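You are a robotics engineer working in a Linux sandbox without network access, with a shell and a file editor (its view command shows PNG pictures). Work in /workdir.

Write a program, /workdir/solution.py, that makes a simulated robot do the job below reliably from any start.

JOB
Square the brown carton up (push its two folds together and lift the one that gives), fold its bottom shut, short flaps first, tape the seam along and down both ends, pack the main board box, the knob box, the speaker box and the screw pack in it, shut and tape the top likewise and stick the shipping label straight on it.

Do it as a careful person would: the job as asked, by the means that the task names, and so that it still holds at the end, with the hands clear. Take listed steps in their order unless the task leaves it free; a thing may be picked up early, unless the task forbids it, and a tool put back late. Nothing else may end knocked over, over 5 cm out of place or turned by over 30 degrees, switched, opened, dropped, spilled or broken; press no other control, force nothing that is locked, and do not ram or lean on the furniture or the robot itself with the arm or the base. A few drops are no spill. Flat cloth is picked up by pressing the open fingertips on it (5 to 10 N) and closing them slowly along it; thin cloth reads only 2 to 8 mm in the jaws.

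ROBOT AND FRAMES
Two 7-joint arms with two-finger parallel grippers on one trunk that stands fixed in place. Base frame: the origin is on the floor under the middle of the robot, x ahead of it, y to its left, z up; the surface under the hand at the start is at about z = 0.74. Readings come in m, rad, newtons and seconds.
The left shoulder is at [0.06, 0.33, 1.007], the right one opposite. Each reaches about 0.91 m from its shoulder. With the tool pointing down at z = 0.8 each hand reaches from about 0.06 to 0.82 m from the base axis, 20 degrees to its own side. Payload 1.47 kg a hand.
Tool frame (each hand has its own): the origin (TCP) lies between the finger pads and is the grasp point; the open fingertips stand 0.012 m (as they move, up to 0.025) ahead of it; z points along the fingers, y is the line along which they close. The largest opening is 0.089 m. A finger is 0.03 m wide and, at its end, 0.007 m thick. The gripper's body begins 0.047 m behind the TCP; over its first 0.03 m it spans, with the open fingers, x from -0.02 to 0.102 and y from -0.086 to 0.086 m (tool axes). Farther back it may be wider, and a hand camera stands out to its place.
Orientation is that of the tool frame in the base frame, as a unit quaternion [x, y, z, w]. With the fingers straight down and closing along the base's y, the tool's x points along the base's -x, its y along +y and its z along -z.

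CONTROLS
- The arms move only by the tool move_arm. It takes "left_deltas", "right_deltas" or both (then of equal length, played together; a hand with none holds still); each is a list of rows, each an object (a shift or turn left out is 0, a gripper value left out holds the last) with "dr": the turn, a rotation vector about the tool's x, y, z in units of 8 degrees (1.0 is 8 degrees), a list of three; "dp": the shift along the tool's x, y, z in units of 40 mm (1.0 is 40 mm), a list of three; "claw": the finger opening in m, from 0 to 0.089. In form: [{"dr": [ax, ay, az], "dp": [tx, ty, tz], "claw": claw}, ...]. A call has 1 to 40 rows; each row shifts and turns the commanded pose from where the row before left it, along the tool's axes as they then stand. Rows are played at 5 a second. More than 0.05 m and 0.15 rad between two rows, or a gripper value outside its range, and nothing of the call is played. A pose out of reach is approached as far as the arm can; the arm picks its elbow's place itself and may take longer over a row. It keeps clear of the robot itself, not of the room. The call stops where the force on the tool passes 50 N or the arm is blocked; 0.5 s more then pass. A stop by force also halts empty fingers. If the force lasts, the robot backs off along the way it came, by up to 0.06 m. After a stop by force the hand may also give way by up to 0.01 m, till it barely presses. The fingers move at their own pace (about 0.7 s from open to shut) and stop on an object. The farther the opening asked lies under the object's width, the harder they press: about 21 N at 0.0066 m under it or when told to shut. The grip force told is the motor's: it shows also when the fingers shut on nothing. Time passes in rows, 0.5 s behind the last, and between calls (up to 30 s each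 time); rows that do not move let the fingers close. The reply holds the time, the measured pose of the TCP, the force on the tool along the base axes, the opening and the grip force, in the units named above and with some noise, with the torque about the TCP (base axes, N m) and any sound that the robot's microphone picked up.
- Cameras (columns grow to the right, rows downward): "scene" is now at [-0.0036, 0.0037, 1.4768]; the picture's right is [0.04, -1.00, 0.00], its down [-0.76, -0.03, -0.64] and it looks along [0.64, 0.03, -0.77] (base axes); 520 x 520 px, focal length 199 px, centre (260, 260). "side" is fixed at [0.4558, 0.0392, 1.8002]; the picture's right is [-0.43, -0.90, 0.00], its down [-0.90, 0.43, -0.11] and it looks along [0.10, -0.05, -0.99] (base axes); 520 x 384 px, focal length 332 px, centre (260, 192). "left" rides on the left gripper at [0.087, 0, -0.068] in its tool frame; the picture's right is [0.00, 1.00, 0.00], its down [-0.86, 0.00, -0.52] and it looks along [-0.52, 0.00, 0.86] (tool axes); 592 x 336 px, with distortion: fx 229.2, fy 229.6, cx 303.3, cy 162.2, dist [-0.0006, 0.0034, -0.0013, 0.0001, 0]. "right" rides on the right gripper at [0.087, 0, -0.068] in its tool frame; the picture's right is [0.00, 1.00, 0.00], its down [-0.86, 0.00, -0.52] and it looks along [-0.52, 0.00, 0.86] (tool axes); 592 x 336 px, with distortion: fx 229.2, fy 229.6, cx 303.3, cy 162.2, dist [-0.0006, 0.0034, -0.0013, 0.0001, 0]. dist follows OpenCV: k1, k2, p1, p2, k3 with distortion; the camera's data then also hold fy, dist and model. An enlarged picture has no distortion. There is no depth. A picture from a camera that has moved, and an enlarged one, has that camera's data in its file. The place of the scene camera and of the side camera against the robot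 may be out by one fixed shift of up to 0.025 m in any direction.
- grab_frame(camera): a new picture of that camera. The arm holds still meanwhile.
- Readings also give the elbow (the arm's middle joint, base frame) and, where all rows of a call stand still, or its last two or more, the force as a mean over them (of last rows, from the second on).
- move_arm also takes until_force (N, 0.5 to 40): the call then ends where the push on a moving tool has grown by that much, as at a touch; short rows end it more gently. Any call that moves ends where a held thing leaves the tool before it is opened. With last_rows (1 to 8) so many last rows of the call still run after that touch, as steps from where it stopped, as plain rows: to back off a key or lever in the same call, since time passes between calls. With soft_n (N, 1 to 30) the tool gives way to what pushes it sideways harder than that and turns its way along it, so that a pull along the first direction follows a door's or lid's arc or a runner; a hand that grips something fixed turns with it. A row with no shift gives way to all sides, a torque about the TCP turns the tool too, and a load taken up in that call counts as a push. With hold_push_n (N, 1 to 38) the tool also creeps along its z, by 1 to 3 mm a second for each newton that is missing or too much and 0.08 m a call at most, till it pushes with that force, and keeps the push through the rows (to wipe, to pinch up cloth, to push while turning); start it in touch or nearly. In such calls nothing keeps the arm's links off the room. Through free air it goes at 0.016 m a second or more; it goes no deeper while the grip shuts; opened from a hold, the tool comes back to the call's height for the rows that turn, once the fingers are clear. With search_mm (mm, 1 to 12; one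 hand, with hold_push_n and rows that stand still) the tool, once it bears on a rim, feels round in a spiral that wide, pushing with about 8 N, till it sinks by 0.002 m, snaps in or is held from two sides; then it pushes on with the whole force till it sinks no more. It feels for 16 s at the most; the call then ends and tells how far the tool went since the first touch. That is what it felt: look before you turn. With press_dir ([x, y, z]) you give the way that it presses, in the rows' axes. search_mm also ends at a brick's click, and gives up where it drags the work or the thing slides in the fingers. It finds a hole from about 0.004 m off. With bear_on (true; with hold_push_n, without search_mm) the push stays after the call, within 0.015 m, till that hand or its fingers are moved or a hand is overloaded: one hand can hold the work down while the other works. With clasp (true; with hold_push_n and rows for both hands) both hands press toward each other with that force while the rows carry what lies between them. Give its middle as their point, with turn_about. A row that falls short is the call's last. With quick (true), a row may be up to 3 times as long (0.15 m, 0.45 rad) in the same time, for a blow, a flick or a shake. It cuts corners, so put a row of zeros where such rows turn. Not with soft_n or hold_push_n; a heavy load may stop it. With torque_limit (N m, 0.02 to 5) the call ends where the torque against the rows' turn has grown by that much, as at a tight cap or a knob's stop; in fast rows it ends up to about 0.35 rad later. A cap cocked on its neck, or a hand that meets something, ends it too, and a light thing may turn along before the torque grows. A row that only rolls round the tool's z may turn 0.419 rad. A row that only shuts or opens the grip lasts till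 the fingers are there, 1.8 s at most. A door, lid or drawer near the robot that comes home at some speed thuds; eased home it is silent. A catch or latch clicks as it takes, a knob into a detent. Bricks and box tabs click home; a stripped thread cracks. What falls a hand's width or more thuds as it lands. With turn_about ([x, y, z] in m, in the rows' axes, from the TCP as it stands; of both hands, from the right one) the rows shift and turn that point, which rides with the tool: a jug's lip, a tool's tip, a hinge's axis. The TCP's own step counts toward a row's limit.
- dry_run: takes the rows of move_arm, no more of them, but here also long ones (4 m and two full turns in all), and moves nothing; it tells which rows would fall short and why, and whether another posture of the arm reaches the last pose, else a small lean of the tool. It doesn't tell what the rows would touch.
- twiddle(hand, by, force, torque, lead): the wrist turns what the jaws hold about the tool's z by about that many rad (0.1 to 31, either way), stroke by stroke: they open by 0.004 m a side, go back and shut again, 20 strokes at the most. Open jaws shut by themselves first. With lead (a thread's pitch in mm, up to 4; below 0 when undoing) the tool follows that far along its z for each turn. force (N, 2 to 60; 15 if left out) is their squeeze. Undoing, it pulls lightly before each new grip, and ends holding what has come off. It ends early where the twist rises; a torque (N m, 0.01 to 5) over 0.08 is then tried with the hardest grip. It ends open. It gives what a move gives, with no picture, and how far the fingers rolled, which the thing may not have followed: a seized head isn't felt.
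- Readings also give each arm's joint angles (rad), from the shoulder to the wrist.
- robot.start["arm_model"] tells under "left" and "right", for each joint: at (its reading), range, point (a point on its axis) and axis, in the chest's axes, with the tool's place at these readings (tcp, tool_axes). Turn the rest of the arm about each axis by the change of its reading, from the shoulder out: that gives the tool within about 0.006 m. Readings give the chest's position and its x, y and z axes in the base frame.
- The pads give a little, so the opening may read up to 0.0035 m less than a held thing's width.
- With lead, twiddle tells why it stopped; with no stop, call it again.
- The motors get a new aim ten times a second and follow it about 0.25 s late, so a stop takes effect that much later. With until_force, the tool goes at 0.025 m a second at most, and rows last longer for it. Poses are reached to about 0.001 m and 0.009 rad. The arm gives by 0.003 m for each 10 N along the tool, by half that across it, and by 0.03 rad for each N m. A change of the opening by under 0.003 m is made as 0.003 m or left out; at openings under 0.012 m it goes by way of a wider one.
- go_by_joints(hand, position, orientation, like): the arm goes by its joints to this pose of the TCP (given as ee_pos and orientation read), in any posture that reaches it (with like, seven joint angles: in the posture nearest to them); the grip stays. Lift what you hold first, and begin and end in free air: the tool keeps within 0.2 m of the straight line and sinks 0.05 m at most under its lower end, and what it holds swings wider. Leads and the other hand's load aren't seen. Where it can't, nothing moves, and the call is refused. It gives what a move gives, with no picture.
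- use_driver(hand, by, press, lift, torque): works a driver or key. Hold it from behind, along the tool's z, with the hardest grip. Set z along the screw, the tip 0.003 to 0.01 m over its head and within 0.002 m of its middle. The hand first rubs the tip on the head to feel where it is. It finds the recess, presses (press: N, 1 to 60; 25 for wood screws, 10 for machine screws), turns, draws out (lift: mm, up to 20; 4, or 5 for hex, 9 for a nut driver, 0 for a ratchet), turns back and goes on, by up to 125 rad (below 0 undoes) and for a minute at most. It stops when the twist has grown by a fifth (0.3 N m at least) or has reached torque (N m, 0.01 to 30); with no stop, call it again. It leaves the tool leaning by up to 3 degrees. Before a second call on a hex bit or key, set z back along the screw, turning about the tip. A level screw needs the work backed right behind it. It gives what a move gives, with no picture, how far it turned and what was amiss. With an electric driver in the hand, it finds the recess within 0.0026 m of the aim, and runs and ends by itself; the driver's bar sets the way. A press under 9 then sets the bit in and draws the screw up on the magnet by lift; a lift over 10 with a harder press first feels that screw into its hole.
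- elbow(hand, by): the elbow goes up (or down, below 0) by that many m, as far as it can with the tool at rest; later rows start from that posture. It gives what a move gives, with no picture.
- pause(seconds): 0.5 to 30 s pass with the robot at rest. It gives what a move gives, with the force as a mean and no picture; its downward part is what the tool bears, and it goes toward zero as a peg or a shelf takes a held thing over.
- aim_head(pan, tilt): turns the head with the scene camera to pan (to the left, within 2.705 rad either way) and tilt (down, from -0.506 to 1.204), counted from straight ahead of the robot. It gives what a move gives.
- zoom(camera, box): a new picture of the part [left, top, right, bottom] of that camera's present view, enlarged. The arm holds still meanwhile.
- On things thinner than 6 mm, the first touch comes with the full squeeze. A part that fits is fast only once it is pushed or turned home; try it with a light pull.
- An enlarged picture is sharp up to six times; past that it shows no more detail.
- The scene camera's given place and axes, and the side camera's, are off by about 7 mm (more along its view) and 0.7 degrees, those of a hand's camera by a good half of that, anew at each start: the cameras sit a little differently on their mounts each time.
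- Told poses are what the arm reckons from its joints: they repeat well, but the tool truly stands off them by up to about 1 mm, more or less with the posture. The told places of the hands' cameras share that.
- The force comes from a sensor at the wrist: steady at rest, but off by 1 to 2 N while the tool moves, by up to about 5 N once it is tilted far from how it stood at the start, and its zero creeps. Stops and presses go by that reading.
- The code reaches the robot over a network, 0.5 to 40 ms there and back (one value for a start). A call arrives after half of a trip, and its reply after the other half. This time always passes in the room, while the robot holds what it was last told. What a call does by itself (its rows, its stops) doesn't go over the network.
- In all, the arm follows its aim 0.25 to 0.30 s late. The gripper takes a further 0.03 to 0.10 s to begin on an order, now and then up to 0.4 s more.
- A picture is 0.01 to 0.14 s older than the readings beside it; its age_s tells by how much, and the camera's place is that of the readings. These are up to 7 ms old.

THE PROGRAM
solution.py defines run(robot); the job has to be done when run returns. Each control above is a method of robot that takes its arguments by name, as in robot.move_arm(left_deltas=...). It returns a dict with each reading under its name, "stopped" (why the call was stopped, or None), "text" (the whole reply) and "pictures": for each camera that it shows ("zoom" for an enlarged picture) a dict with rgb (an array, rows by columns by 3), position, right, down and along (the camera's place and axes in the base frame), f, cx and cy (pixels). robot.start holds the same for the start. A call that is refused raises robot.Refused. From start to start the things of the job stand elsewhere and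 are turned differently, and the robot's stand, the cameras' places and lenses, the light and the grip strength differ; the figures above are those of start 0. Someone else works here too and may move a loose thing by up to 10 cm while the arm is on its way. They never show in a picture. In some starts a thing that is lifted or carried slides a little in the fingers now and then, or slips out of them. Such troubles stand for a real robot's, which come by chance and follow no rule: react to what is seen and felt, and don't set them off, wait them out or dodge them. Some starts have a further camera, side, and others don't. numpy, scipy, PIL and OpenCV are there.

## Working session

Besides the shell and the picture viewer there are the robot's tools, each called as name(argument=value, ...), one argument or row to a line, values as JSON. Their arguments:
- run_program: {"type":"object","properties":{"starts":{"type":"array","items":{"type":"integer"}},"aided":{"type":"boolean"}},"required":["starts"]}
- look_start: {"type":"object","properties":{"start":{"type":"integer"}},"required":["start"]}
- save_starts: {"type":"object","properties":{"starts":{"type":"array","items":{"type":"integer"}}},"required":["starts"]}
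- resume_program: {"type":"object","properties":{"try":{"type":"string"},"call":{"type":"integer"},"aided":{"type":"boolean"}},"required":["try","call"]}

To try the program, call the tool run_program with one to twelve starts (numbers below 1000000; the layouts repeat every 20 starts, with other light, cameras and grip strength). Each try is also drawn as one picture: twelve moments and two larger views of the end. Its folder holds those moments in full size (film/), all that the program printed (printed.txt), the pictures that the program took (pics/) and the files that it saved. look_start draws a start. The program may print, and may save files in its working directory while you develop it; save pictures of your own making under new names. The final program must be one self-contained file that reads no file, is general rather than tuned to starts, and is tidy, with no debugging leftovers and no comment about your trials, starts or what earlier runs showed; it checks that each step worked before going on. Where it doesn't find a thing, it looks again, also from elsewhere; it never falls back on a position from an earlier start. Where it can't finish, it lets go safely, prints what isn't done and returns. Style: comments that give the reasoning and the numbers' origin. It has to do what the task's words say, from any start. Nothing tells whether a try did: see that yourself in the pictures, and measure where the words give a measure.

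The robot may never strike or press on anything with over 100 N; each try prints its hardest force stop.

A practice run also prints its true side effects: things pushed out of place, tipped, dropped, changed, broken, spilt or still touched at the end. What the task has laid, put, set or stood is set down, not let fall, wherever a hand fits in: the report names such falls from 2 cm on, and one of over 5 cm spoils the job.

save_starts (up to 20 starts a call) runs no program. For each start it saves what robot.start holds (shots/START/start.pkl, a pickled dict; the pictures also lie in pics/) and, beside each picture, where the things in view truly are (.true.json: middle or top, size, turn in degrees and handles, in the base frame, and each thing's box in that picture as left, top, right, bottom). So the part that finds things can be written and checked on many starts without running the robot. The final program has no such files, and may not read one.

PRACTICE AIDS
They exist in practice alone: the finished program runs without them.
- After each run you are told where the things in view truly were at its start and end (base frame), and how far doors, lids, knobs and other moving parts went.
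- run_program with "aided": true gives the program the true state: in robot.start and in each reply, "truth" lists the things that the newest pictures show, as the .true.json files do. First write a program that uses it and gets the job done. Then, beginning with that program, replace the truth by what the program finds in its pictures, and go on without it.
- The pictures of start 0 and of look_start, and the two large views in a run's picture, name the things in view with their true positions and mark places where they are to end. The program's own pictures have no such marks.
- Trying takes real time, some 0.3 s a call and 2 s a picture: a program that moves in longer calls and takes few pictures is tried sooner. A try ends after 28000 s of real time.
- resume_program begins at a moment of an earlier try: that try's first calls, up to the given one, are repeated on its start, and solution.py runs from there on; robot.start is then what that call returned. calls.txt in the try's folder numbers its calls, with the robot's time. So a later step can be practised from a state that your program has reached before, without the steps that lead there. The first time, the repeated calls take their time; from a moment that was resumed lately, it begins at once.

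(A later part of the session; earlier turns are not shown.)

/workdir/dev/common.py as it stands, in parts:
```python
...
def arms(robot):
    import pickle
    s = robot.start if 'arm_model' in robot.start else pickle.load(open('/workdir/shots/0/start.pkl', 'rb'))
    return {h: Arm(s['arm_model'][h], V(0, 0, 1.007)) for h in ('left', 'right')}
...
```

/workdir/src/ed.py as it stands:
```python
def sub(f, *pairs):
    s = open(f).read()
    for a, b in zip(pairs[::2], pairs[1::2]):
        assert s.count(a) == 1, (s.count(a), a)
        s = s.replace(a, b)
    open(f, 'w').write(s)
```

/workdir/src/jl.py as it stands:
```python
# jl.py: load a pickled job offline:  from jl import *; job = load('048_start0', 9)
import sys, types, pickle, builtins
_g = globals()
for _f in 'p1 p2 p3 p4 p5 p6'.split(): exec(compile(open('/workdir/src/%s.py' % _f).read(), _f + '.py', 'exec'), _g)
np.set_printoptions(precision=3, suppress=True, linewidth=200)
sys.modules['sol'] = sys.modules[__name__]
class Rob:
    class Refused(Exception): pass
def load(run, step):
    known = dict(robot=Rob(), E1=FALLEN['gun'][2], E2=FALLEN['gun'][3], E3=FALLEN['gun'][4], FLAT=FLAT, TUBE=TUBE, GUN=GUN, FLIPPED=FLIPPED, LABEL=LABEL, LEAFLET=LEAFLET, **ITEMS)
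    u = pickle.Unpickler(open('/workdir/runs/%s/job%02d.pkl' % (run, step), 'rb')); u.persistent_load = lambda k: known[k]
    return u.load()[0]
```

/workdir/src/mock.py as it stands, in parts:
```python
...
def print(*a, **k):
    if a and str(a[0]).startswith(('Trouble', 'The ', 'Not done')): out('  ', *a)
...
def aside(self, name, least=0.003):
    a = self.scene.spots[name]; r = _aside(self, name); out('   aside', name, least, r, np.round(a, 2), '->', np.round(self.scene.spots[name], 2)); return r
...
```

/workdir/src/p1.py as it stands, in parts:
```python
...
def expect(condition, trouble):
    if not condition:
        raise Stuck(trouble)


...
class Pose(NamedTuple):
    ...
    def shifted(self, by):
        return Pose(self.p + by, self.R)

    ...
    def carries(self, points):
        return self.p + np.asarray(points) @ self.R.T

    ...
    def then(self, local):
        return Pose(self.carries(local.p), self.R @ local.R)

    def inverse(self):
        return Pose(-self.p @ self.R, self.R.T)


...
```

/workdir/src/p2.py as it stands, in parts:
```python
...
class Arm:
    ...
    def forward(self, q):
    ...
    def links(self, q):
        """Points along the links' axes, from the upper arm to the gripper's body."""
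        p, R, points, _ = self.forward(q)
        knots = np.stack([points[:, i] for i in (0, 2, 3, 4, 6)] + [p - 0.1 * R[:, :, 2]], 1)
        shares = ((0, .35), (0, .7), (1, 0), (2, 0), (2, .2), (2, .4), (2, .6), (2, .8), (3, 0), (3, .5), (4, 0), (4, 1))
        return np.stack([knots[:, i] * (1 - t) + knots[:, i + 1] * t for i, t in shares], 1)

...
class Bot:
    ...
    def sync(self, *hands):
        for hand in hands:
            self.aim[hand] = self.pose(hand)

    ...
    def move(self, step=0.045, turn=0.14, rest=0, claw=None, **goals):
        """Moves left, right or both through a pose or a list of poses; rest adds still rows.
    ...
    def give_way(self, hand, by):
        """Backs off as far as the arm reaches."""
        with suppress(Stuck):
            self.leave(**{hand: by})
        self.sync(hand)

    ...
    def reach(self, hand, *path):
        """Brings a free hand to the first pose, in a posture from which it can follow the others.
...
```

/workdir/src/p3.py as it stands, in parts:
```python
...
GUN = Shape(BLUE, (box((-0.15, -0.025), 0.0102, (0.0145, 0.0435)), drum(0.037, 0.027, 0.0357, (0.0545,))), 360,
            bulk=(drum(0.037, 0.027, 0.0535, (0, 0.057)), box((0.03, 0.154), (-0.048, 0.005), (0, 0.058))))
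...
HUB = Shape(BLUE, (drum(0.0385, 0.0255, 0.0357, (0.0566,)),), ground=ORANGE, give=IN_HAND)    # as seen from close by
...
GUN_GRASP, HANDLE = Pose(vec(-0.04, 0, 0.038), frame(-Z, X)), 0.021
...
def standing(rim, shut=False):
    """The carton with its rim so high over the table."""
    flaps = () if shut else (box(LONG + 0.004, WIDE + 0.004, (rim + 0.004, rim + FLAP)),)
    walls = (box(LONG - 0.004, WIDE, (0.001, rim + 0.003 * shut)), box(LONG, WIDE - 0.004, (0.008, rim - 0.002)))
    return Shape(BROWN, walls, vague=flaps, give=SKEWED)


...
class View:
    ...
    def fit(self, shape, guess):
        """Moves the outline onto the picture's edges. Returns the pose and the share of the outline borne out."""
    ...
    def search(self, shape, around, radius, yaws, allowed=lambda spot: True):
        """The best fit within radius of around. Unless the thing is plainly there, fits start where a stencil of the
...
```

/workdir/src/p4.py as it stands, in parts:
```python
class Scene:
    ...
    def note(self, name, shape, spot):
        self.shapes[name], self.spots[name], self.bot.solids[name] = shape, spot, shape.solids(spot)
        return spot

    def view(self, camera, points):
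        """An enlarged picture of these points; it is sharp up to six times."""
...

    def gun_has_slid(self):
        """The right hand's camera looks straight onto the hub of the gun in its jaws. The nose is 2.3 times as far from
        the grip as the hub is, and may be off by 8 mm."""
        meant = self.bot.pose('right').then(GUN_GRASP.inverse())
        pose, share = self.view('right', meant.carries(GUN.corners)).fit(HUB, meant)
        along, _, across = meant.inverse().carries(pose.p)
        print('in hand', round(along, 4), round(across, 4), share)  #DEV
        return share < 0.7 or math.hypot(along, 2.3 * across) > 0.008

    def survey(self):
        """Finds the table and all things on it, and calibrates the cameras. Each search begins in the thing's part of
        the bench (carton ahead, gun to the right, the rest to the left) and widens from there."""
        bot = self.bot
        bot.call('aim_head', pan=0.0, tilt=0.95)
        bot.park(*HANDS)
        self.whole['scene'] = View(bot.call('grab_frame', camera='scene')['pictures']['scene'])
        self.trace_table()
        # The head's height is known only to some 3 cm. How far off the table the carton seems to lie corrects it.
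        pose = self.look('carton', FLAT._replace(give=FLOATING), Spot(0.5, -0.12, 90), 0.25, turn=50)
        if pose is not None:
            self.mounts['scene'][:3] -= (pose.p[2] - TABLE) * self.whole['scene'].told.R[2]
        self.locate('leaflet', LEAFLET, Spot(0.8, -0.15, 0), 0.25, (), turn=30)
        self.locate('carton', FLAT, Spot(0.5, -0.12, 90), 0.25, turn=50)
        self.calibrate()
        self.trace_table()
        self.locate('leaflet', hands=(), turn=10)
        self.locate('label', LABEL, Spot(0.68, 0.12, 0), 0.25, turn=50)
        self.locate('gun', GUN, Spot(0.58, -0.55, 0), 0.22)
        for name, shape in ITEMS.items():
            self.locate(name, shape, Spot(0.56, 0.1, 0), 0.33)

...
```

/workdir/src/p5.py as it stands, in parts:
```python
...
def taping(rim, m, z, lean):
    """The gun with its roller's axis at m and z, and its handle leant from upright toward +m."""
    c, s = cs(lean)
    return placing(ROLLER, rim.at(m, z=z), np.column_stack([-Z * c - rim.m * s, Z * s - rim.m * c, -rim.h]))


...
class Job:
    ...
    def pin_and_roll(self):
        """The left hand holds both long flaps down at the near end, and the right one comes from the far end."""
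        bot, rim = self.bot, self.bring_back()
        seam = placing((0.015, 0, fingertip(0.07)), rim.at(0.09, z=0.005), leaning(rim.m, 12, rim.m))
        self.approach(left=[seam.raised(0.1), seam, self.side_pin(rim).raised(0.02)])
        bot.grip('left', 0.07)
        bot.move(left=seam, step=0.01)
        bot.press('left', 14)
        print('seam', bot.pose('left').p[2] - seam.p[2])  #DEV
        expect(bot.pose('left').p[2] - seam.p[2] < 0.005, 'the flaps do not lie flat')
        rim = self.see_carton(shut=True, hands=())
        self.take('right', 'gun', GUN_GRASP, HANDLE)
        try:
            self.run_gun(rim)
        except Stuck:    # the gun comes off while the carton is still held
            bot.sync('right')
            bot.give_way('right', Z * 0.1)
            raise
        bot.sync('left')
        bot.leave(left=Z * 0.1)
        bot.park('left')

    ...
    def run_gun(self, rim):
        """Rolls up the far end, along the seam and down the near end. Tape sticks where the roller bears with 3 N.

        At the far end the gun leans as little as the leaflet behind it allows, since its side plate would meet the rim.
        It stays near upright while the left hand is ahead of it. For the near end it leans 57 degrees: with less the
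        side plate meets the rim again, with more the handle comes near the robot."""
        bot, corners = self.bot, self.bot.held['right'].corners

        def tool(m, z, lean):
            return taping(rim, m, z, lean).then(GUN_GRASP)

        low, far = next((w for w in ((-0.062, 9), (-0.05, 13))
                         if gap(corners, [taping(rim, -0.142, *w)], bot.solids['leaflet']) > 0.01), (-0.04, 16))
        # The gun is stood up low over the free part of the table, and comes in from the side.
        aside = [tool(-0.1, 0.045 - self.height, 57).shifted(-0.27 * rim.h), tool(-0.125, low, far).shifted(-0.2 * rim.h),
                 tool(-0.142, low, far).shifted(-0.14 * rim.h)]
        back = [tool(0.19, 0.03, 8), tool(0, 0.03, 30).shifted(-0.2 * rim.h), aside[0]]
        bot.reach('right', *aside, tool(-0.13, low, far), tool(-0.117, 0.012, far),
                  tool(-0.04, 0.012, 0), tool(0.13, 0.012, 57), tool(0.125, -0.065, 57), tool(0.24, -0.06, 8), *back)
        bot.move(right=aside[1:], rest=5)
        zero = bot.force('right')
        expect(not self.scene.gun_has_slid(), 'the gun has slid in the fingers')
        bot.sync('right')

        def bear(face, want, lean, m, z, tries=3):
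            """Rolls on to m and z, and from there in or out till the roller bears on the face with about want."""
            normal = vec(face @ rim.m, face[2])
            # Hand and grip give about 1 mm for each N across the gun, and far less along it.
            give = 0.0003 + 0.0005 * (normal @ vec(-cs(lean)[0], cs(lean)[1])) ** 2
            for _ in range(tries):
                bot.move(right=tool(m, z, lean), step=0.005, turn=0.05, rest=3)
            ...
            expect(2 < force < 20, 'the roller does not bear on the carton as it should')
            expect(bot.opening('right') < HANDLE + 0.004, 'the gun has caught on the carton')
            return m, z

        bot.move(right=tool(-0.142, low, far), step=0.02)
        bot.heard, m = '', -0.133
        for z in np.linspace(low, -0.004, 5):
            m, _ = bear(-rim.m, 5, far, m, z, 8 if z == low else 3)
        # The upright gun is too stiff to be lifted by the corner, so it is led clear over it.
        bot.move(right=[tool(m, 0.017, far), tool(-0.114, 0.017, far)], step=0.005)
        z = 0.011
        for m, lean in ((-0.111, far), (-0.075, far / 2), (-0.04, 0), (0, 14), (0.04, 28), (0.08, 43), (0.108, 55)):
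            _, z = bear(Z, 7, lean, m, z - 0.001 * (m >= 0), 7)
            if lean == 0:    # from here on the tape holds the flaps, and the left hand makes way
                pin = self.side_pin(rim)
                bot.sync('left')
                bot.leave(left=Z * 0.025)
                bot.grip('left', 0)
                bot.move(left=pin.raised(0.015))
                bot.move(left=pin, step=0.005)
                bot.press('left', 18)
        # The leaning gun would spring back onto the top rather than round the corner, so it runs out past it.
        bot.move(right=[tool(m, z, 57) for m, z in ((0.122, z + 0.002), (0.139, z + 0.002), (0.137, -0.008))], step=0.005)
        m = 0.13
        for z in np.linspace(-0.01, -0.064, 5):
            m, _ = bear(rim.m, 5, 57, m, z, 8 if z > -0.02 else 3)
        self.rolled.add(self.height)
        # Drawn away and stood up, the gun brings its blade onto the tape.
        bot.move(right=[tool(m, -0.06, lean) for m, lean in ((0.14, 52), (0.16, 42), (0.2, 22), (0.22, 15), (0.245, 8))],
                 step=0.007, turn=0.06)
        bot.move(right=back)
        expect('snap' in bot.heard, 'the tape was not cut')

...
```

```bash
cd /workdir/runs; for spec in "068_start70 200 212" "068_start70 508 516" "068_start67 572 580" "061_start3 364 371" "061_start31 489 496" "068_start65 467 473"; do set -- $spec; echo "== $spec"; for n in $(seq $2 $3); do a=$(grep -m1 "^$n t=" $1/replies.txt | cut -c1-70); h=$(grep -m1 "held $n gun" $1/log.txt | cut -c13-60); f=$(grep -A2 -m1 "^$n t=" $1/replies.txt | grep "right" | head -1 | sed 's/.*ee_po=//; s/torqu.*gripp/gripp/; s/joint.*//' | cut -c1-100); echo "$a | $h | $f"; done; done | cut -c1-230
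```

```text
== 068_start70 200 212
200 t=391.9 pin_and_roll/run_gun/bear/move {}  |  gun [ 0.8 17.7 29. ] tilt 90 90 yaw -1 | [0.3208, -0.1885, 1.0956] conta=[-0.1, 1.3, -0.1] mean =[-0.04, 1.35, -0.04] gripp=0.0221 
201 t=393.3 pin_and_roll/run_gun/bear/move {}  |  gun [ 1.4 17.7 28.4] tilt 90 90 yaw 0 | [0.3213, -0.1892, 1.0947] conta=[-1.5, 1.2, 2.2] mean =[-1.26, 1.47, 1.95] gripp=0.0221 
202 t=397.1 pin_and_roll/run_gun/bear/move {}  |  gun [ 0.5 17.3 29.5] tilt 90 90 yaw 0 | [0.2624, -0.1922, 1.0694] conta=[-0.4, 1.1, 1.7] mean =[-0.3, 1.02, 1.46] gripp=0.0221 
203 t=399.8 tape/pin_and_roll/run_gun/move {}  |  gun [ 4.  17.3 29.3] tilt 91 90 yaw 0 | [0.2284, -0.1946, 1.0528] conta=[-0.6, 1.2, -4.7] gripp=0.0221 
204 t=401.4 pin_and_roll/run_gun/bear/move {}  |  gun [ 3.6 17.2 28.9] tilt 91 90 yaw 0 | [0.2349, -0.194, 1.0501] conta=[-3.9, 1.0, -4.0] mean =[-3.87, 1.05, -4.12] gripp=0.0221 
205 t=403.2 pin_and_roll/run_gun/bear/move {}  |  gun [ 4.  16.7 28.8] tilt 91 90 yaw 0 | [0.2349, -0.1931, 1.0368] conta=[-3.5, 1.0, -4.6] mean =[-3.71, 0.96, -4.51] gripp=0.0221 
206 t=404.6 pin_and_roll/run_gun/bear/move {}  |  gun [ 4.  16.9 29.1] tilt 91 90 yaw 0 | [0.2358, -0.1938, 1.0368] conta=[-4.5, 1.0, -4.5] mean =[-4.37, 1.09, -4.39] gripp=0.0221 
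207 t=406.3 pin_and_roll/run_gun/bear/move {}  |  gun [ 4.7 16.9 28.5] tilt 91 90 yaw 0 | [0.2362, -0.1934, 1.0233] conta=[-5.1, 0.6, -4.1] mean =[-5.04, 0.68, -4.34] gripp=0.0221 
208 t=408.1 pin_and_roll/run_gun/bear/move {}  |  gun [ 3.8 16.6 29.4] tilt 91 90 yaw 0 | [0.2361, -0.1935, 1.0099] conta=[-3.8, 0.8, -4.3] mean =[-3.89, 0.81, -4.42] gripp=0.0221 
209 t=409.9 pin_and_roll/run_gun/bear/move {}  |  gun [ 4.1 17.5 29.2] tilt 91 90 yaw 0 | [0.2363, -0.1938, 0.9963] conta=[-4.6, 1.0, -4.5] mean =[-4.66, 0.94, -4.42] gripp=0.0221 
210 t=414.1 tape/pin_and_roll/run_gun/move {}  |  gun [10.3 16.6 28.1] tilt 92 90 yaw 13 | [0.2633, -0.1926, 1.0565] conta=[-0.6, 1.0, -4.7] gripp=0.0221 
211 t=417.7 tape/pin_and_roll/run_gun/move {}  |  gun [10.4 16.7 28.1] tilt 92 90 yaw 2 | [0.4814, -0.4491, 0.9165] conta=[-0.6, 1.2, -4.6] gripp=0.0221 
212 t=419.1 tape/pin_and_roll/leave/move {}  |  gun [10.2 17.  28.4] tilt 92 90 yaw 2 | 
== 068_start70 508 516
508 t=1047.7 pin_and_roll/run_gun/bear/move {}  |  gun [ 1.3 17.3 29.5] tilt 90 90 yaw 1 | [0.4858, -0.1805, 1.0368] conta=[-0.4, 1.0, 2.7] mean =[-0.53, 1.07, 2.71] gripp=0.0221 
509 t=1052.3 pin_and_roll/run_gun/bear/move {}  |  gun [ 1.  17.9 29.5] tilt 90 90 yaw 1 | [0.4012, -0.187, 1.0272] conta=[0.7, 1.4, 2.6] mean =[0.56, 1.39, 2.42] gripp=0.0221 
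510 t=1057.0 pin_and_roll/run_gun/bear/move {}  |  gun [ 1.8 17.8 29.7] tilt 90 90 yaw 1 | [0.318, -0.1925, 1.0058] conta=[0.1, 0.9, 0.3] mean =[0.13, 0.98, 0.41] gripp=0.0221 
511 t=1058.4 pin_and_roll/run_gun/bear/move {}  |  gun [ 1.1 17.5 29.6] tilt 90 90 yaw 1 | [0.3176, -0.1925, 1.0054] conta=[-0.8, 0.6, 2.3] mean =[-0.64, 0.76, 2.38] gripp=0.0221 
512 t=1062.2 pin_and_roll/run_gun/bear/move {}  |  gun [ 1.7 17.3 29.6] tilt 90 90 yaw 0 | [0.2595, -0.1968, 0.9798] conta=[-0.3, 1.4, 2.0] mean =[-0.27, 1.3, 1.78] gripp=0.0221 
513 t=1065.0 tape/pin_and_roll/run_gun/move {}  |  gun [ 7.3 17.  29.5] tilt 91 90 yaw 2 | [0.2259, -0.1987, 0.9602] conta=[1.4, 4.1, -2.4] gripp=0.0224 
514 t=1066.5 pin_and_roll/run_gun/bear/move {}  |  gun [ 7.7 16.9 28.8] tilt 91 90 yaw 1 | [0.231, -0.198, 0.9582] conta=[-5.7, 0.7, -3.6] mean =[-5.78, 0.6, -3.53] gripp=0.0221 
515 t=1068.3 pin_and_roll/run_gun/bear/move {}  |  gun [ 7.8 17.7 28.9] tilt 91 90 yaw 2 | [0.2305, -0.1981, 0.9446] conta=[-3.8, 1.3, -4.4] mean =[-4.32, 1.07, -4.18] gripp=0.0221 
516 t=1070.1 pin_and_roll/run_gun/bear/move {}  |  gun [ 8.  17.  29.1] tilt 92 90 yaw 2 | [0.2307, -0.1978, 0.9312] conta=[-4.8, 0.9, -3.6] mean =[-4.73, 0.97, -3.75] gripp=0.0221 
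== 068_start67 572 580
572 t=1209.5 pin_and_roll/run_gun/bear/move {}  |  gun [ 2.1 17.3 29.2] tilt 90 90 yaw 1 | [0.2654, -0.2131, 0.947] conta=[-3.2, 2.2, -2.5] mean =[-3.54, 1.99, -2.48] gripp=0.0218 
573 t=1211.3 pin_and_roll/run_gun/bear/move {}  |  gun [ 2.1 16.9 29.8] tilt 90 90 yaw -0 | [0.2656, -0.2135, 0.9333] conta=[-2.9, 1.6, -2.8] mean =[-3.11, 1.65, -2.77] gripp=0.0222 
574 t=1213.0 pin_and_roll/run_gun/bear/move {}  |  gun [ 2.5 17.  30.1] tilt 90 90 yaw -0 | [0.2663, -0.2132, 0.9196] conta=[-3.1, 2.0, -3.3] mean =[-3.63, 2.09, -3.11] gripp=0.0222 
575 t=1214.8 pin_and_roll/run_gun/bear/move {}  |  gun [ 2.4 17.7 30. ] tilt 90 90 yaw -0 | [0.266, -0.2133, 0.9069] conta=[-4.1, 1.6, -2.5] mean =[-3.98, 1.6, -2.58] gripp=0.0222 
576 t=1219.1 tape/pin_and_roll/run_gun/move {}  |  gun [ 1.4 18.1 29.7] tilt 90 90 yaw 1 | [0.2913, -0.2133, 0.9665] conta=[0.4, 1.9, -2.9] gripp=0.0218 
577 t=1222.3 tape/pin_and_roll/run_gun/move {}  |  gun [ 8.3 17.  29.4] tilt 91 90 yaw 2 | [0.4944, -0.482, 0.9164] conta=[0.3, 1.5, -2.4] gripp=0.0218 
578 t=1223.7 tape/pin_and_roll/leave/move {}  |  gun [ 8.2 17.3 29.5] tilt 91 90 yaw 1 | 
579 t=1227.2 tape/pin_and_roll/park/reach/transit {'hand': 'left'}  |  gun [ 8.4 17.  29.6] tilt 91 90 yaw 2 | 
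 |  gun [ 8.4 17.  29.6] tilt 91 90 yaw 2 | 
== 061_start3 364 371
364 t=735.9 run/tape/run_gun/reach/transit {'hand': 'right'}  |  gun [ 2.4 17.8 28.9] tilt 90 90 yaw 0 | 364 t=735.9 run/tape/run_gun/reach/transit {'hand': 'right'} 
365 t=739.0 run/tape/run_gun/move {}  |  gun [ 2.3 16.7 29.7] tilt 90 90 yaw 1 | [0.6293, -0.321, 1.0501] conta=[-0.1, -0.9, -4.2] mean =[0.06, -0.74, -4.21] gripp=0.0218 
366 t=740.1 run/tape/run_gun/gun_has_slid/view {'seconds': 0.5}  |  gun [ 2.2 16.8 29.7] tilt 90 90 yaw 1 | [0.6293, -0.321, 1.05] conta=[-0.1, -1.0, -4.2] mean =[-0.16, -0.88, -4.18] gripp=0.0218 
 |  gun [ 2.2 16.8 29.7] tilt 90 90 yaw 1 | 
368 t=742.2 run/tape/run_gun/move {}  |  gun [ 6.7 16.8 28.9] tilt 91 90 yaw 8 | [0.6367, -0.183, 1.0505] conta=[-0.1, -1.2, -4.1] gripp=0.0218 
369 t=743.8 tape/run_gun/bear/move {}  |  gun [ 7.4 16.6 29.4] tilt 91 90 yaw 8 | [0.6279, -0.1825, 1.0503] conta=[-0.2, -0.8, -4.2] mean =[-0.24, -0.88, -4.13] gripp=0.0218 
370 t=745.1 tape/run_gun/bear/move {}  |  gun [ 7.4 17.6 28.6] tilt 91 90 yaw 8 | [0.6249, -0.1822, 1.0501] conta=[0.2, -1.0, -4.2] mean =[-0.05, -0.9, -4.15] gripp=0.0218 
371 t=746.5 tape/run_gun/bear/move {}  |  gun [ 6.7 17.6 28.7] tilt 92 90 yaw 8 | [0.6228, -0.1822, 1.0503] conta=[1.9, -0.8, -3.6] mean =[0.8, -0.98, -4.17] gripp=0.0218 
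== 061_start31 489 496
489 t=1036.8 tape/run_gun/bear/move {}  |  gun [ 2.5 17.3 29.5] tilt 90 90 yaw -0 | [0.238, -0.2079, 0.9345] conta=[-3.7, -0.2, -4.7] mean =[-4.06, 0.02, -4.23] gripp=0.022 
490 t=1038.5 tape/run_gun/bear/move {}  |  gun [ 1.3 17.2 29.6] tilt 90 90 yaw -0 | [0.238, -0.2079, 0.9218] conta=[-3.7, 0.5, -4.1] mean =[-3.64, 0.36, -4.16] gripp=0.022 
491 t=1040.2 tape/run_gun/bear/move {}  |  gun [ 2.5 17.1 29.6] tilt 90 90 yaw -0 | [0.2381, -0.2079, 0.9076] conta=[-3.9, 0.2, -4.3] mean =[-3.94, 0.24, -4.21] gripp=0.022 
492 t=1044.4 run/tape/run_gun/move {}  |  gun [ 1.3 17.3 29.1] tilt 90 90 yaw -1 | [0.2651, -0.2086, 0.9676] conta=[0.3, -0.2, -4.5] gripp=0.022 
493 t=1047.6 run/tape/run_gun/move {}  |  gun [ 6.5 17.1 29.4] tilt 91 90 yaw 0 | [0.4627, -0.4821, 0.9175] conta=[0.1, 0.2, -4.8] gripp=0.022 
494 t=1049.0 run/tape/leave/move {}  |  gun [ 7.3 17.3 28.9] tilt 91 90 yaw 1 | 
495 t=1052.1 run/tape/park/reach/transit {'hand': 'left'}  |  gun [ 7.2 17.3 29. ] tilt 91 90 yaw 1 | 
 |  gun [ 7.2 17.3 29. ] tilt 91 90 yaw 1 | 
== 068_start65 467 473
467 t=945.8 pin_and_roll/run_gun/bear/move {}  |  gun [ 3.2 17.3 30.7] tilt 90 90 yaw -0 | [0.4041, -0.2129, 1.0284] conta=[1.3, -0.9, 2.0] mean =[1.23, -0.9, 2.09] gripp=0.022 
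468 t=950.6 pin_and_roll/run_gun/bear/move {}  |  gun [ 2.9 17.3 30. ] tilt 90 90 yaw 0 | [0.3199, -0.2135, 1.0069] conta=[1.0, -1.2, 0.9] mean =[1.02, -1.27, 0.76] gripp=0.022 
469 t=954.4 pin_and_roll/run_gun/bear/move {}  |  gun [ 2.7 17.2 29.5] tilt 90 90 yaw 0 | [0.2611, -0.2141, 0.9818] conta=[0.0, -1.1, 1.1] mean =[0.24, -1.16, 1.07] gripp=0.022 
470 t=957.3 tape/pin_and_roll/run_gun/move {}  |  gun [ 4.6 13.7 31.6] tilt 89 90 yaw -2 | [0.2285, -0.2133, 0.9612] conta=[4.4, 3.1, -2.0] gripp=0.0248 
471 t=958.9 pin_and_roll/run_gun/bear/move {}  |  gun [ 2.6 17.1 32.5] tilt 89 90 yaw -4 | [0.2341, -0.214, 0.9595] conta=[-0.1, -0.6, -5.1] mean =[0.23, -0.72, -4.95] gripp=0.022 
472 t=960.3 pin_and_roll/run_gun/bear/move {}  |  gun [ 2.8 17.1 31.8] tilt 89 90 yaw -4 | [0.2351, -0.2138, 0.9589] conta=[-2.1, -1.3, -4.4] mean =[-2.11, -1.17, -4.34] gripp=0.022 
473 t=961.6 pin_and_roll/run_gun/bear/move {}  |  gun [ 3.  17.  32.1] tilt 89 90 yaw -4 | [0.236, -0.2145, 0.9593] conta=[-3.1, -0.8, -4.2] mean =[-3.12, -0.73, -4.25] gripp=0.022 
```

```bash
cd /workdir/runs; python3 - <<'EOF'
import glob, re, numpy as np
np.set_printoptions(precision=1, suppress=True, linewidth=200)
for f in sorted(glob.glob('06[58]_*/replies.txt')):
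    calls = []
    for l in open(f):
        m = re.match(r'(\d+) t=(\S+) (\S+)', l)
        if m: calls.append([int(m[1]), m[3], None, None])
        elif l.startswith('    right') and calls:
            g = re.search(r'mean =\[(.*?)\]', l) or re.search(r'conta=\[(.*?)\]', l)
            calls[-1][2] = np.array(g[1].split(','), float); calls[-1][3] = float(re.search(r'gripp=(\S+)', l)[1])
    out = []; zero = None; k = 0
    for i, (n, fr, F, w) in enumerate(calls):
        if 'gun_has_slid' in fr: zero = F; k = 0
        if fr.endswith('run_gun/move') and 'bear' in calls[i - 1][1] and i + 1 < len(calls) and 'bear' in calls[i + 1][1] and zero is not None:
            out.append('%s %s%s w%.0f' % ('FAR' if k == 0 else 'NEAR', F - zero, calls[i + 1][2] - zero, w * 1e4 - 220)); k += 1
    print(f[:11], ' '.join(out))
EOF
```

```text
065_start40 FAR [ 0.2 -0.3  0. ][-0.  -0.2  6. ] w1 NEAR [-0.3  0.   0.2][-0.1  0.1  0. ] w1 FAR [0.4 0.1 0. ][0.2 0.  4.9] w1 NEAR [-0.1  0.1 -0.1][-1.6 -0.1  0. ] w1
065_start41 FAR [-0.2  0.2 -0. ][ 0.6 -0.1  5.2] w0 NEAR [-0.3  0.1  0.4][-0.1  0.   0.1] w0 FAR [-0.2  0.1 -0.1][ 0.6 -0.4  6.7] w0 NEAR [-0.1  0.1  0.4][0.  0.1 0.1] w0
065_start43 FAR [-0.2  0.2 -0.1][ 0.6 -0.4  5.7] w0 NEAR [-0.   0.1  0.4][-0.1 -0.   0. ] w0 FAR [-0.2 -0.1  0.2][ 0.1 -0.2  5.2] w0 NEAR [-0.3  0.1 -0.1][-1.  0.  0.] w0
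065_start46 FAR [ 0.2  0.2 -0. ][ 0.4 -0.2  3.8] w0 NEAR [ 0.1  0.1 -0.1][ 0.  -0.1 -0.3] w0 FAR [ 0.2 -0.4 -0.4][ 0.1 -0.3  1.1] w0 NEAR [-0.  -0.1  0. ][-0.2 -0.2 -0.3] w0
065_start49 FAR [-0.2 -0.2  0.5][ 0.6 -0.6  6.6] w-1 NEAR [-0.6 -0.6  0.1][-0.5 -0.3  0.7] w-1 FAR [-0.3  0.8  0. ][1.  0.1 6.9] w-1 NEAR [-0.   0.7 -0.2][-4.6  0.5  0.1] w-1
065_start51 FAR [-0.1  0.2  0.1][ 0.5 -0.2  5.9] w0 NEAR [-0.2  0.3 -0.1][-2.3  0.3  0.1] w0 FAR [-0.  -0.1 -0.2][0.3 0.1 6.5] w0 NEAR [-0.2  1.4  0.1][-0.2 -0.   0. ] w0
065_start53 FAR [ 0.3 -0.   0.4][ 0.5 -0.4  4.3] w1 NEAR [ 0.  -0.2  0.4][-0.7  0.1  0.6] w1 FAR [ 0.1  0.2 -0.1][ 0.1 -0.2  6.4] w1 NEAR [ 0.1 -0.5  0. ][-1.6 -0.3  0.1] w1
065_start54 FAR [ 0.3 -0.4 -0. ][ 0.9 -0.5  6.6] w1 NEAR [ 0.3  0.5 -0.1][-3.9 -0.3  0. ] w1 FAR [-0.2  0.1  0.2][ 0.3 -0.3  6.9] w1 NEAR [ 0.2 -0.4 -0. ][-3.2 -0.8 -0.2] w1
065_start55 
065_start56 FAR [ 0.2 -0.5 -0.3][0.5 0.2 6.3] w1 NEAR [ 0.2 -0.1 -0. ][-1.4  0.2  0.3] w1 FAR [-0.1  0.  -0.1][0.6 0.2 6.4] w1 NEAR [ 0.  -0.1  0.1][-2.8 -0.2  0.3] w1
065_start57 FAR [0.1 0.  0.1][0.3 0.  1.8] w1 NEAR [0.1 0.  0.1][-0.2  0.1  0. ] w1 FAR [0.1 0.3 0.1][ 0.6 -0.   3.4] w1 NEAR [ 0.4 -0.2  0.1][-1.1 -0.1 -0. ] w1
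065_start58 FAR [ 0.4 -0.3 -0.2][ 0.8 -0.5  6. ] w0 NEAR [ 0.4 -0.5  0.2][ 0.1 -0.4  0.2] w0 FAR [-0.2  0.3  0.1][ 0.3 -0.3  6.1] w0 NEAR [0.1 0.  0.3][ 0.  -0.   0.5] w0
068_start60 FAR [-0.4  0.1  0.6][ 0.4 -0.2  6.5] w0 NEAR [-0.5 -0.1  0.4][-1.5 -0.6  0.4] w0 FAR [ 0.3 -0.1  0.3][0.7 0.1 6.3] w0 NEAR [-0.2  0.1 -0.1][-1.5 -0.1  0.2] w0
068_start62 FAR [1.8 0.3 3.1][5.8 0.7 5.4] w0
068_start64 FAR [ 0.2 -0.  -0.3][ 0.7 -0.4  6.6] w0 NEAR [0.4 0.4 0.2][-2.1 -0.3 -0. ] w0 FAR [-0.2  0.2  0.3][ 0.6 -0.1  5.9] w0 NEAR [-0.1 -0.1 -0.1][-1.9 -0.3  0.2] w0
068_start65 FAR [-0.2  0.4  0.2][0.7 0.1 7.2] w0 NEAR [-0.2  0.1  0.3][-1.6  0.6  0.3] w0 FAR [-0.   0.2 -0.1][ 0.8 -0.2  8.9] w0 NEAR [3.9 4.4 2.6][-0.3  0.6 -0.3] w28
068_start67 FAR [-0.1  0.1 -0.4][ 1.  -0.   5.9] w-2 NEAR [-0.1  0.1 -0.4][-0.   0.2 -0. ] w-2 FAR [-0.5  0.  -0. ][0.6 0.3 6.9] w-2 NEAR [-0.5  0.3  0.4][-0.2  0.6  0.3] w-2
068_start68 FAR [-0.1  0.1  0.4][ 1.1 -0.1  7.2] w0 NEAR [0.2 0.  0.3][-2.5 -0.2  0. ] w0 FAR [ 0.2 -0.1 -0. ][ 0.7 -0.1  6.4] w0 NEAR [0.2 0.1 0.2][-1.9  0.   0.2] w0
068_start70 FAR [-0.   0.1 -0.2][ 0.4 -0.2  5.9] w1 NEAR [-0.1  0.3 -0.2][-3.4  0.2  0.3] w1 FAR [0.1 0.  0.3][1.4 0.2 6.7] w1 NEAR [1.5 2.7 1.9][-5.7 -0.8  0.8] w4
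068_start72 FAR [-0.  -0.4 -0.3][ 1.5 -0.7  6.6] w0 NEAR [-0.1 -0.4  0.2][-3.9 -0.2  0.2] w0 FAR [ 0.4 -0.1  0.2][ 1.  -0.   6.8] w0 NEAR [5.  2.3 4. ][0.1 0.3 0.3] w9
068_start73 FAR [ 0.2 -0.1  0.1][ 0.4 -0.3  4.1] w1 NEAR [ 0.2 -0.2 -0.2][-0.3 -0.2 -0.1] w1
068_start74 FAR [-0.1 -0.1 -0.3][ 0.5 -0.   5.8] w0 NEAR [ 0.1 -0.1 -0.4][-2.5 -0.1 -0.3] w0 FAR [-0.2 -0.1  0.1][ 0.5 -0.2  5.4] w0 NEAR [ 0.1 -0.6  0.5][-1.8 -0.5  0.3] w0
068_start75 FAR [ 0.3  0.6 -0.1][0.5 0.2 5.1] w0 NEAR [-0.3  0.4  0.1][-1.8  0.7 -0.2] w0
068_start78 FAR [-0.   0.3 -0.2][ 0.2 -0.2  2.7] w0 NEAR [-0.4  0.   0. ][-0.   0.1 -0. ] w0 FAR [-0.1  0.4 -0.1][ 0.2 -0.1  5.6] w0 NEAR [-0.2 -0.1  0. ][-0.3  0.3  0. ] w0
```

```bash
cd /workdir/src; cat > near.py <<'EOF'
exec(open('jl.py').read())
import glob, re
job = load('068_start65', 19); arm = job.bot.arms['right']
print(arm.points)
rows = []
for f in sorted(glob.glob('../runs/06[58]_*/replies.txt')):
    calls = []
    for l in open(f):
        m = re.match(r'(\d+) t=(\S+) (\S+)', l)
        if m: calls.append([int(m[1]), m[3], None, None])
        elif l.startswith('    right') and calls:
            g = re.search(r'mean =\[(.*?)\]', l) or re.search(r'conta=\[(.*?)\]', l)
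            calls[-1][2] = np.array(g[1].split(','), float); calls[-1][3] = np.array(re.search(r'joint=\[(.*?)\]', l)[1].split(','), float)
    zero = None
    for i, (n, fr, F, q) in enumerate(calls):
        if 'gun_has_slid' in fr: zero = F; k = 0
        if fr.endswith('run_gun/move') and 'bear' in calls[i - 1][1] and i + 1 < len(calls) and 'bear' in calls[i + 1][1] and zero is not None:
            if k:
                p, R, pts, ax = arm.forward(q[None]); gun = Pose(p[0], R[0]).then(GUN_GRASP.inverse())
                end = gun.carries((-0.15, 0, 0.029)); L = arm.links(q[None])[0]
                seg = np.linspace(pts[0, 1], pts[0, 2], 30); 
                rows.append((np.linalg.norm(seg - end, axis=1).min(), f[8:19], n, (F - zero).round(1), end.round(3), q.round(2), np.linalg.norm(end - pts[0, 1]).round(3), np.linalg.norm(L - end, axis=1).min().round(3)))
            k += 1
for r in sorted(rows, key=lambda r: r[0])[:24]: print('%.3f' % r[0], *r[1:])
EOF
python3 near.py
```

```text
[[ 0.06  -0.33   1.007]
 [ 0.06  -0.33   1.007]
 [ 0.045 -0.446  1.276]
 [ 0.09  -0.421  1.289]
 [ 0.373 -0.216  1.256]
 [ 0.373 -0.216  1.256]
 [ 0.431 -0.167  1.159]]
0.146 068_start72 488 [5.  2.3 4. ] [ 0.141 -0.21   1.029] [-0.45 -0.29 -0.3   2.94  0.85  1.84 -0.54] 0.146 0.155
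0.146 065_start51 594 [-0.2  1.4  0.1] [ 0.135 -0.204  1.025] [-0.7  -0.3  -0.04  2.96  0.88  1.88 -0.6 ] 0.148 0.155
0.146 065_start53 536 [ 0.1 -0.5  0. ] [ 0.135 -0.205  1.023] [-0.32 -0.31 -0.44  2.96  0.84  1.79 -0.56] 0.146 0.155
0.148 068_start65 470 [3.9 4.4 2.6] [ 0.139 -0.204  1.024] [-0.61 -0.29 -0.14  2.96  0.87  1.85 -0.59] 0.149 0.155
0.149 065_start51 217 [-0.2  0.3 -0.1] [ 0.14  -0.207  1.11 ] [-0.77 -0.61 -0.02  2.9   0.96  2.13 -0.32] 0.18 0.149
0.151 065_start49 454 [-0.   0.7 -0.2] [ 0.14  -0.202  1.021] [-0.4  -0.28 -0.33  2.96  0.88  1.81 -0.59] 0.152 0.155
0.153 068_start70 513 [1.5 2.7 1.9] [ 0.134 -0.196  1.021] [-0.59 -0.27 -0.06  2.95  0.91  1.85 -0.61] 0.154 0.155
0.155 068_start68 452 [0.2 0.1 0.2] [ 0.137 -0.195  1.024] [-0.55 -0.28 -0.09  2.95  0.92  1.85 -0.6 ] 0.157 0.155
0.157 065_start58 539 [0.1 0.  0.3] [ 0.136 -0.193  1.023] [-0.41 -0.29 -0.22  2.96  0.91  1.82 -0.58] 0.157 0.155
0.162 065_start57 202 [0.1 0.  0.1] [ 0.138 -0.191  1.113] [-0.7  -0.64 -0.    2.92  1.02  2.12 -0.28] 0.191 0.155
0.163 068_start78 529 [-0.2 -0.1  0. ] [ 0.137 -0.187  1.021] [-0.44 -0.3  -0.19  2.98  0.94  1.81 -0.58] 0.163 0.155
0.163 065_start57 485 [ 0.4 -0.2  0.1] [ 0.139 -0.187  1.024] [-0.51 -0.29 -0.11  2.97  0.95  1.84 -0.59] 0.164 0.155
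0.163 068_start67 568 [-0.5  0.3  0.4] [ 0.165 -0.205  1.022] [ 0.59 -1.27 -1.63  3.    0.12  1.15  0.25] 0.163 0.155
0.164 065_start43 471 [-0.3  0.1 -0.1] [ 0.14  -0.187  1.022] [-0.45 -0.28 -0.17  2.96  0.95  1.82 -0.6 ] 0.164 0.155
0.164 065_start41 504 [-0.1  0.1  0.4] [ 0.155 -0.196  1.022] [-0.6  -0.2   0.03  2.88  0.97  1.85 -0.62] 0.165 0.155
0.165 065_start46 539 [-0.  -0.1  0. ] [ 0.138 -0.185  1.021] [-0.39 -0.3  -0.23  2.98  0.95  1.8  -0.59] 0.165 0.155
0.165 065_start56 499 [ 0.  -0.1  0.1] [ 0.139 -0.185  1.022] [-0.44 -0.29 -0.16  2.97  0.96  1.82 -0.6 ] 0.166 0.155
0.165 068_start65 204 [-0.2  0.1  0.3] [ 0.134 -0.205  1.112] [-0.42 -0.71 -0.39  2.95  0.91  1.97 -0.17] 0.179 0.155
0.166 068_start72 187 [-0.1 -0.4  0.2] [ 0.137 -0.21   1.109] [-0.32 -0.68 -0.47  2.93  0.89  1.92 -0.18] 0.176 0.155
0.170 065_start49 187 [-0.6 -0.6  0.1] [ 0.139 -0.207  1.112] [-0.32 -0.69 -0.45  2.93  0.9   1.92 -0.16] 0.18 0.155
0.171 068_start67 201 [-0.1  0.1 -0.4] [ 0.16  -0.207  1.111] [-0.6  -0.55 -0.13  2.87  1.    2.04 -0.28] 0.189 0.155
0.171 065_start53 267 [ 0.  -0.2  0.4] [ 0.129 -0.205  1.111] [-0.23 -0.8  -0.59  2.98  0.85  1.86 -0.08] 0.177 0.155
0.172 068_start75 201 [-0.3  0.4  0.1] [ 0.142 -0.211  1.111] [-0.2  -0.67 -0.55  2.91  0.88  1.88 -0.15] 0.178 0.155
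0.174 068_start60 482 [-0.2  0.1 -0.1] [ 0.168 -0.194  1.023] [-0.45 -0.18 -0.09  2.86  1.    1.82 -0.6 ] 0.174 0.155
```

```bash
cd /workdir/src; cp p4.py p4_v8.py; cp p5.py p5_v8.py; python3 - <<'EOF'
import ed
s = open('p4.py').read()
a = s.index("    def gun_has_slid(self):"); b = s.index("    def survey(self):")
s = s[:a] + '''    def follow_gun(self, most):
        """The right hand's camera looks straight onto the hub of the gun in its jaws. A slide along the handle is allowed
        for from here on. The nose is 2.3 times as far from the grip as the hub is, and may have moved by most in all."""
        hold = self.bot.held['right']
        meant = self.bot.pose('right').then(hold.grasp.inverse())
        pose, share = self.view('right', meant.carries(GUN.corners)).fit(HUB, meant)
        along, _, across = meant.inverse().carries(pose.p)
        grasp = hold.grasp.shifted(-along * X)
        print('in hand', round(along, 4), round(across, 4), share, round(GUN_GRASP.p[0] - grasp.p[0], 4))  #DEV
        expect(share > 0.7 and math.hypot(grasp.p[0] - GUN_GRASP.p[0], 2.3 * across) < most, 'the gun has slid in the fingers')
        self.bot.held['right'] = hold._replace(grasp=grasp)

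''' + s[b:]
open('p4.py', 'w').write(s)
ed.sub('p5.py',
'''        except Stuck:    # the gun comes off while the carton is still held
            bot.sync('right')
            bot.give_way('right', Z * 0.1)
            raise
''', '''        except Stuck:    # the gun comes away while the carton is still held, since the flaps may spring up afterward
            bot.sync('right')
            bot.give_way('right', Z * 0.1)
            bot.give_way('right', -rim.h * max(0.25 + (bot.pose('right').p - rim.c) @ rim.h, 0))
            self.scene.note('carton', standing(self.height), self.scene.spots['carton'])
            raise
''',
'''        It stays near upright while the left hand is ahead of it. For the near end it leans 57 degrees: with less the
        side plate meets the rim again, with more the handle comes near the robot."""
        bot, corners = self.bot, self.bot.held['right'].corners

        def tool(m, z, lean):
            return taping(rim, m, z, lean).then(GUN_GRASP)
''', '''        It stays near upright while the left hand is ahead of it. Down the near end it leans 57 degrees: with less the
        side plate meets the rim again, with more the handle meets the robot's shoulder."""
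        bot, scene, corners = self.bot, self.scene, self.bot.held['right'].corners

        def tool(m, z, lean):
            return taping(rim, m, z, lean).then(bot.held['right'].grasp)

        def way_back():
            return [tool(0.19, 0.04, 8), tool(0, 0.04, 30).shifted(-0.2 * rim.h), aside[0]]
''',
'''        back = [tool(0.19, 0.03, 8), tool(0, 0.03, 30).shifted(-0.2 * rim.h), aside[0]]
        bot.reach('right', *aside, tool(-0.13, low, far), tool(-0.117, 0.012, far),
                  tool(-0.04, 0.012, 0), tool(0.13, 0.012, 57), tool(0.125, -0.065, 57), tool(0.24, -0.06, 8), *back)
''', '''        bot.reach('right', *aside, tool(-0.13, low, far), tool(-0.117, 0.012, far), tool(-0.04, 0.012, 0),
                  tool(0.139, 0.012, 48), tool(0.125, -0.02, 57), tool(0.125, -0.065, 57), tool(0.24, -0.06, 8), *way_back())
''',
'''        expect(not self.scene.gun_has_slid(), 'the gun has slid in the fingers')
''', '''        scene.follow_gun(0.01)
''',
'''        # The upright gun is too stiff to be lifted by the corner, so it is led clear over it.
''', '''        # The upright gun is too stiff to be lifted by the corner, so it is led clear over it.
        scene.follow_gun(0.02)
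''',
'''(0, 14), (0.04, 28), (0.08, 43), (0.108, 55)):''', '''(0, 13), (0.04, 26), (0.08, 39), (0.108, 48)):''',
'''        bot.move(right=[tool(m, z, 57) for m, z in ((0.122, z + 0.002), (0.139, z + 0.002), (0.137, -0.008))], step=0.005)
        m = 0.13
        for z in np.linspace(-0.01, -0.064, 5):
            m, _ = bear(rim.m, 5, 57, m, z, 8 if z > -0.02 else 3)
''', '''        bot.move(right=[tool(m, z + 0.002, 48) for m in (0.122, 0.139)], step=0.005)
        scene.follow_gun(0.02)
        bot.move(right=[tool(0.139, z, 48), tool(0.137, -0.008, 50)], step=0.005)
        m = 0.13
        for z, lean in zip(np.linspace(-0.01, -0.064, 5), (54, 57, 57, 57, 57)):
            m, _ = bear(rim.m, 5, lean, m, z, 8 if z > -0.02 else 3)
''',
'''        bot.move(right=back)
''', '''        bot.move(right=way_back())
''')
EOF
grep -n "gun_has_slid" *.py | grep -v _v[0-9]; cat dv.sh; sed -n 80,160p devlog.py; cat drops.py | head -70
```

```text
drops.py:36:    print('slid?', scene.gun_has_slid(), moved_by(g.inverse().then(bot.held['right'].grasp)))
drops.py:67:    print('DROOP', u, 'slid?', scene.gun_has_slid(), gun_truth(job))
mock.py:133:Scene.survey = survey; Scene.look = look; Scene.stands = lambda s, n, *a: True; Scene.view = lambda *a: None; Scene.gun_has_slid = lambda *a: False
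near.py:16:        if 'gun_has_slid' in fr: zero = F; k = 0
#!/bin/bash
# dv.sh LAST TRIES [rundir step [patch]]  -> dev build
cd /workdir/src
if [ -n "$3" ]; then R="('$3', $4)"; grep "^#$4 " ../runs/$3/log.txt; else R=None; fi
echo "KEEP = True; LAST = $1; TRIES = $2; RESUME = $R; PATCH = '''$5'''" > /tmp/cfg.py
cat p1.py p2.py p3.py p4.py p5.py devlog.py drops.py /tmp/cfg.py x2.py > ../solution.py
python3 -c "import ast;ast.parse(open('/workdir/solution.py').read())"
    return r
Scene.stands = stands
_calibrate = calibrate
def calibrate(*a):
    r = _calibrate(*a); print('  calibrate', r[0] and np.array(list(r[0].values())).round(4).tolist(), r[2]); return r
# dev: drop the gun at chosen moments of the carry and recover it
def gun_truth(job):
    t = _Log.truth.get('blue tape gun'); return t and (t['centre'], t['yaw'], t.get('tilt'))
def attempt(job, step):
    for _ in range(3):
        try:
            step(); return True
        except (Stuck, job.bot.robot.Refused) as trouble:
            print('TROUBLE call', _Log.n, trouble, '/'.join(f.name for f in traceback.extract_tb(sys.exc_info()[2])), gun_truth(job))
            job.let_go()
def drop(job, k, share):
    bot, scene = job.bot, job.scene
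    rim = job.see_carton(); scene.locate('gun')
    def tool(m, z, lean): return taping(rim, m, z, lean).then(GUN_GRASP)
    job.take('right', 'gun', GUN_GRASP, HANDLE)
    low, far = -0.062, 9
    way = [bot.pose('right'), tool(-0.1, 0.045 - job.height, 57).shifted(-0.27 * rim.h), tool(-0.125, low, far).shifted(-0.2 * rim.h), tool(-0.142, low, far).shifted(-0.14 * rim.h), tool(-0.142, low, far)]
    end = line(way[k], way[k + 1], 10)[int(share * 10) - 1]
    bot.move(right=way[1:k + 1] + [end])
    bot.held.pop('right'); bot.lost['gun'] = bot.pose('right').then(GUN_GRASP.inverse())
    bot.grip('right', 0.06); bot.call('pause', seconds=1); bot.sync('right'); bot.leave(right=-0.05 * bot.pose('right').R[:, 2])
    job.let_go()
def drops(job, cases):
    for k, share in cases:
        save_job(job, 'job%02d.pkl' % (50 + cases.index((k, share)))); print('#%d drop' % (50 + cases.index((k, share))), k, share, 'call', _Log.n)
        if not attempt(job, lambda: drop(job, k, share)): return
        save_job(job, 'job%02d.pkl' % (70 + cases.index((k, share)))); print('#%d fell' % (70 + cases.index((k, share))), 'call', _Log.n, gun_truth(job))
        if not attempt(job, lambda: job.put_gun(job.gun_home)): return
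        print('RECOVERED', gun_truth(job))
def slid(job, turn, sunk):
    bot, scene = job.bot, job.scene
    scene.locate('gun')
    g = placing((0, 0, 0.024), vec(-0.04, 0, 0.014 + sunk), rot(Y, turn) @ GUN_GRASP.R)
    job.take('right', 'gun', g, HANDLE)
    bot.held['right'] = bot.held['right']._replace(grasp=GUN_GRASP)
    print('slid?', scene.gun_has_slid(), moved_by(g.inverse().then(bot.held['right'].grasp)))
    job.put_gun(job.gun_home)
def peel(job, pitch, depth, dz, rise=0.3, step=0.006, opening=0.025):
    bot, scene = job.bot, job.scene
    scene.locate('label', turn=30); scene.overlook('left', scene.spots['label'])
    scene.look('label', LABEL, scene.spots['label'], 0.03, 'left', 10)
    label = scene.spots['label'].pose
    edge, ahead = label.carries((-0.057, 0, 0.075)), label.R[:, 0]
    P = lambda x, z: label_pinch(edge + ahead * x + Z * z, ahead, pitch)
    before, pinch = P(-0.02, 0.012 * pitch / 25), P(depth, dz)
    print('strain', bot.plan('left', [before.backed(0.03).raised(0.08), before, pinch, P(-0.1, 0.02), P(-0.1, 0.15)])[1][:3])
    bot.reach('left', before.backed(0.03).raised(0.08), before, pinch, P(-0.1, 0.02), P(-0.1, 0.15))
    bot.move(left=before, step=0.02, claw=opening, rest=2)
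    scene.view('left', edge + box(0.04, 0.06, 0.03))
    bot.move(left=pinch, step=0.006, rest=3); f0 = bot.force('left')
    scene.view('left', edge + box(0.04, 0.06, 0.03))
    bot.grip('left', 0)
    def show(tag):
        scene.view('left', bot.pose('left').p + ahead * 0.04 + box(0.05, 0.06, 0.04)); t = _Log.truth.get('shipping label')
        c = t and label.inverse().carries(t['centre']) * 1000
        print(tag, _Log.n, 'w', bot.opening('left'), 'F', (label.R.T @ (bot.force('left') - f0)).round(1), 'tip', (label.inverse().carries(bot.pose('left').carries((0, 0, TIP))) * 1000).round(1), t and (c.round(1), t['tilt']))
    show('shut')
    for d in (0.004, 0.008, 0.014, 0.022, 0.035, 0.06, 0.112):
        bot.move(left=P(depth - d, dz + min(d * rise, 0.023)), step=step, rest=2); show('%.3f' % d)
def droop(job, u):
    bot, scene = job.bot, job.scene
    scene.locate('gun')
    g = Pose(vec(u, 0, 0.038), GUN_GRASP.R)
    job.take('right', 'gun', g, HANDLE)
    bot.move(right=bot.aim['right'].raised(0.12), rest=5)
    bot.held['right'] = bot.held['right']._replace(grasp=GUN_GRASP)
    print('DROOP', u, 'slid?', scene.gun_has_slid(), gun_truth(job))
    job.let_go()
    print('LET GO', _Log.n, list(bot.held), gun_truth(job))
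    attempt(job, lambda: job.put_gun(job.gun_home))
```

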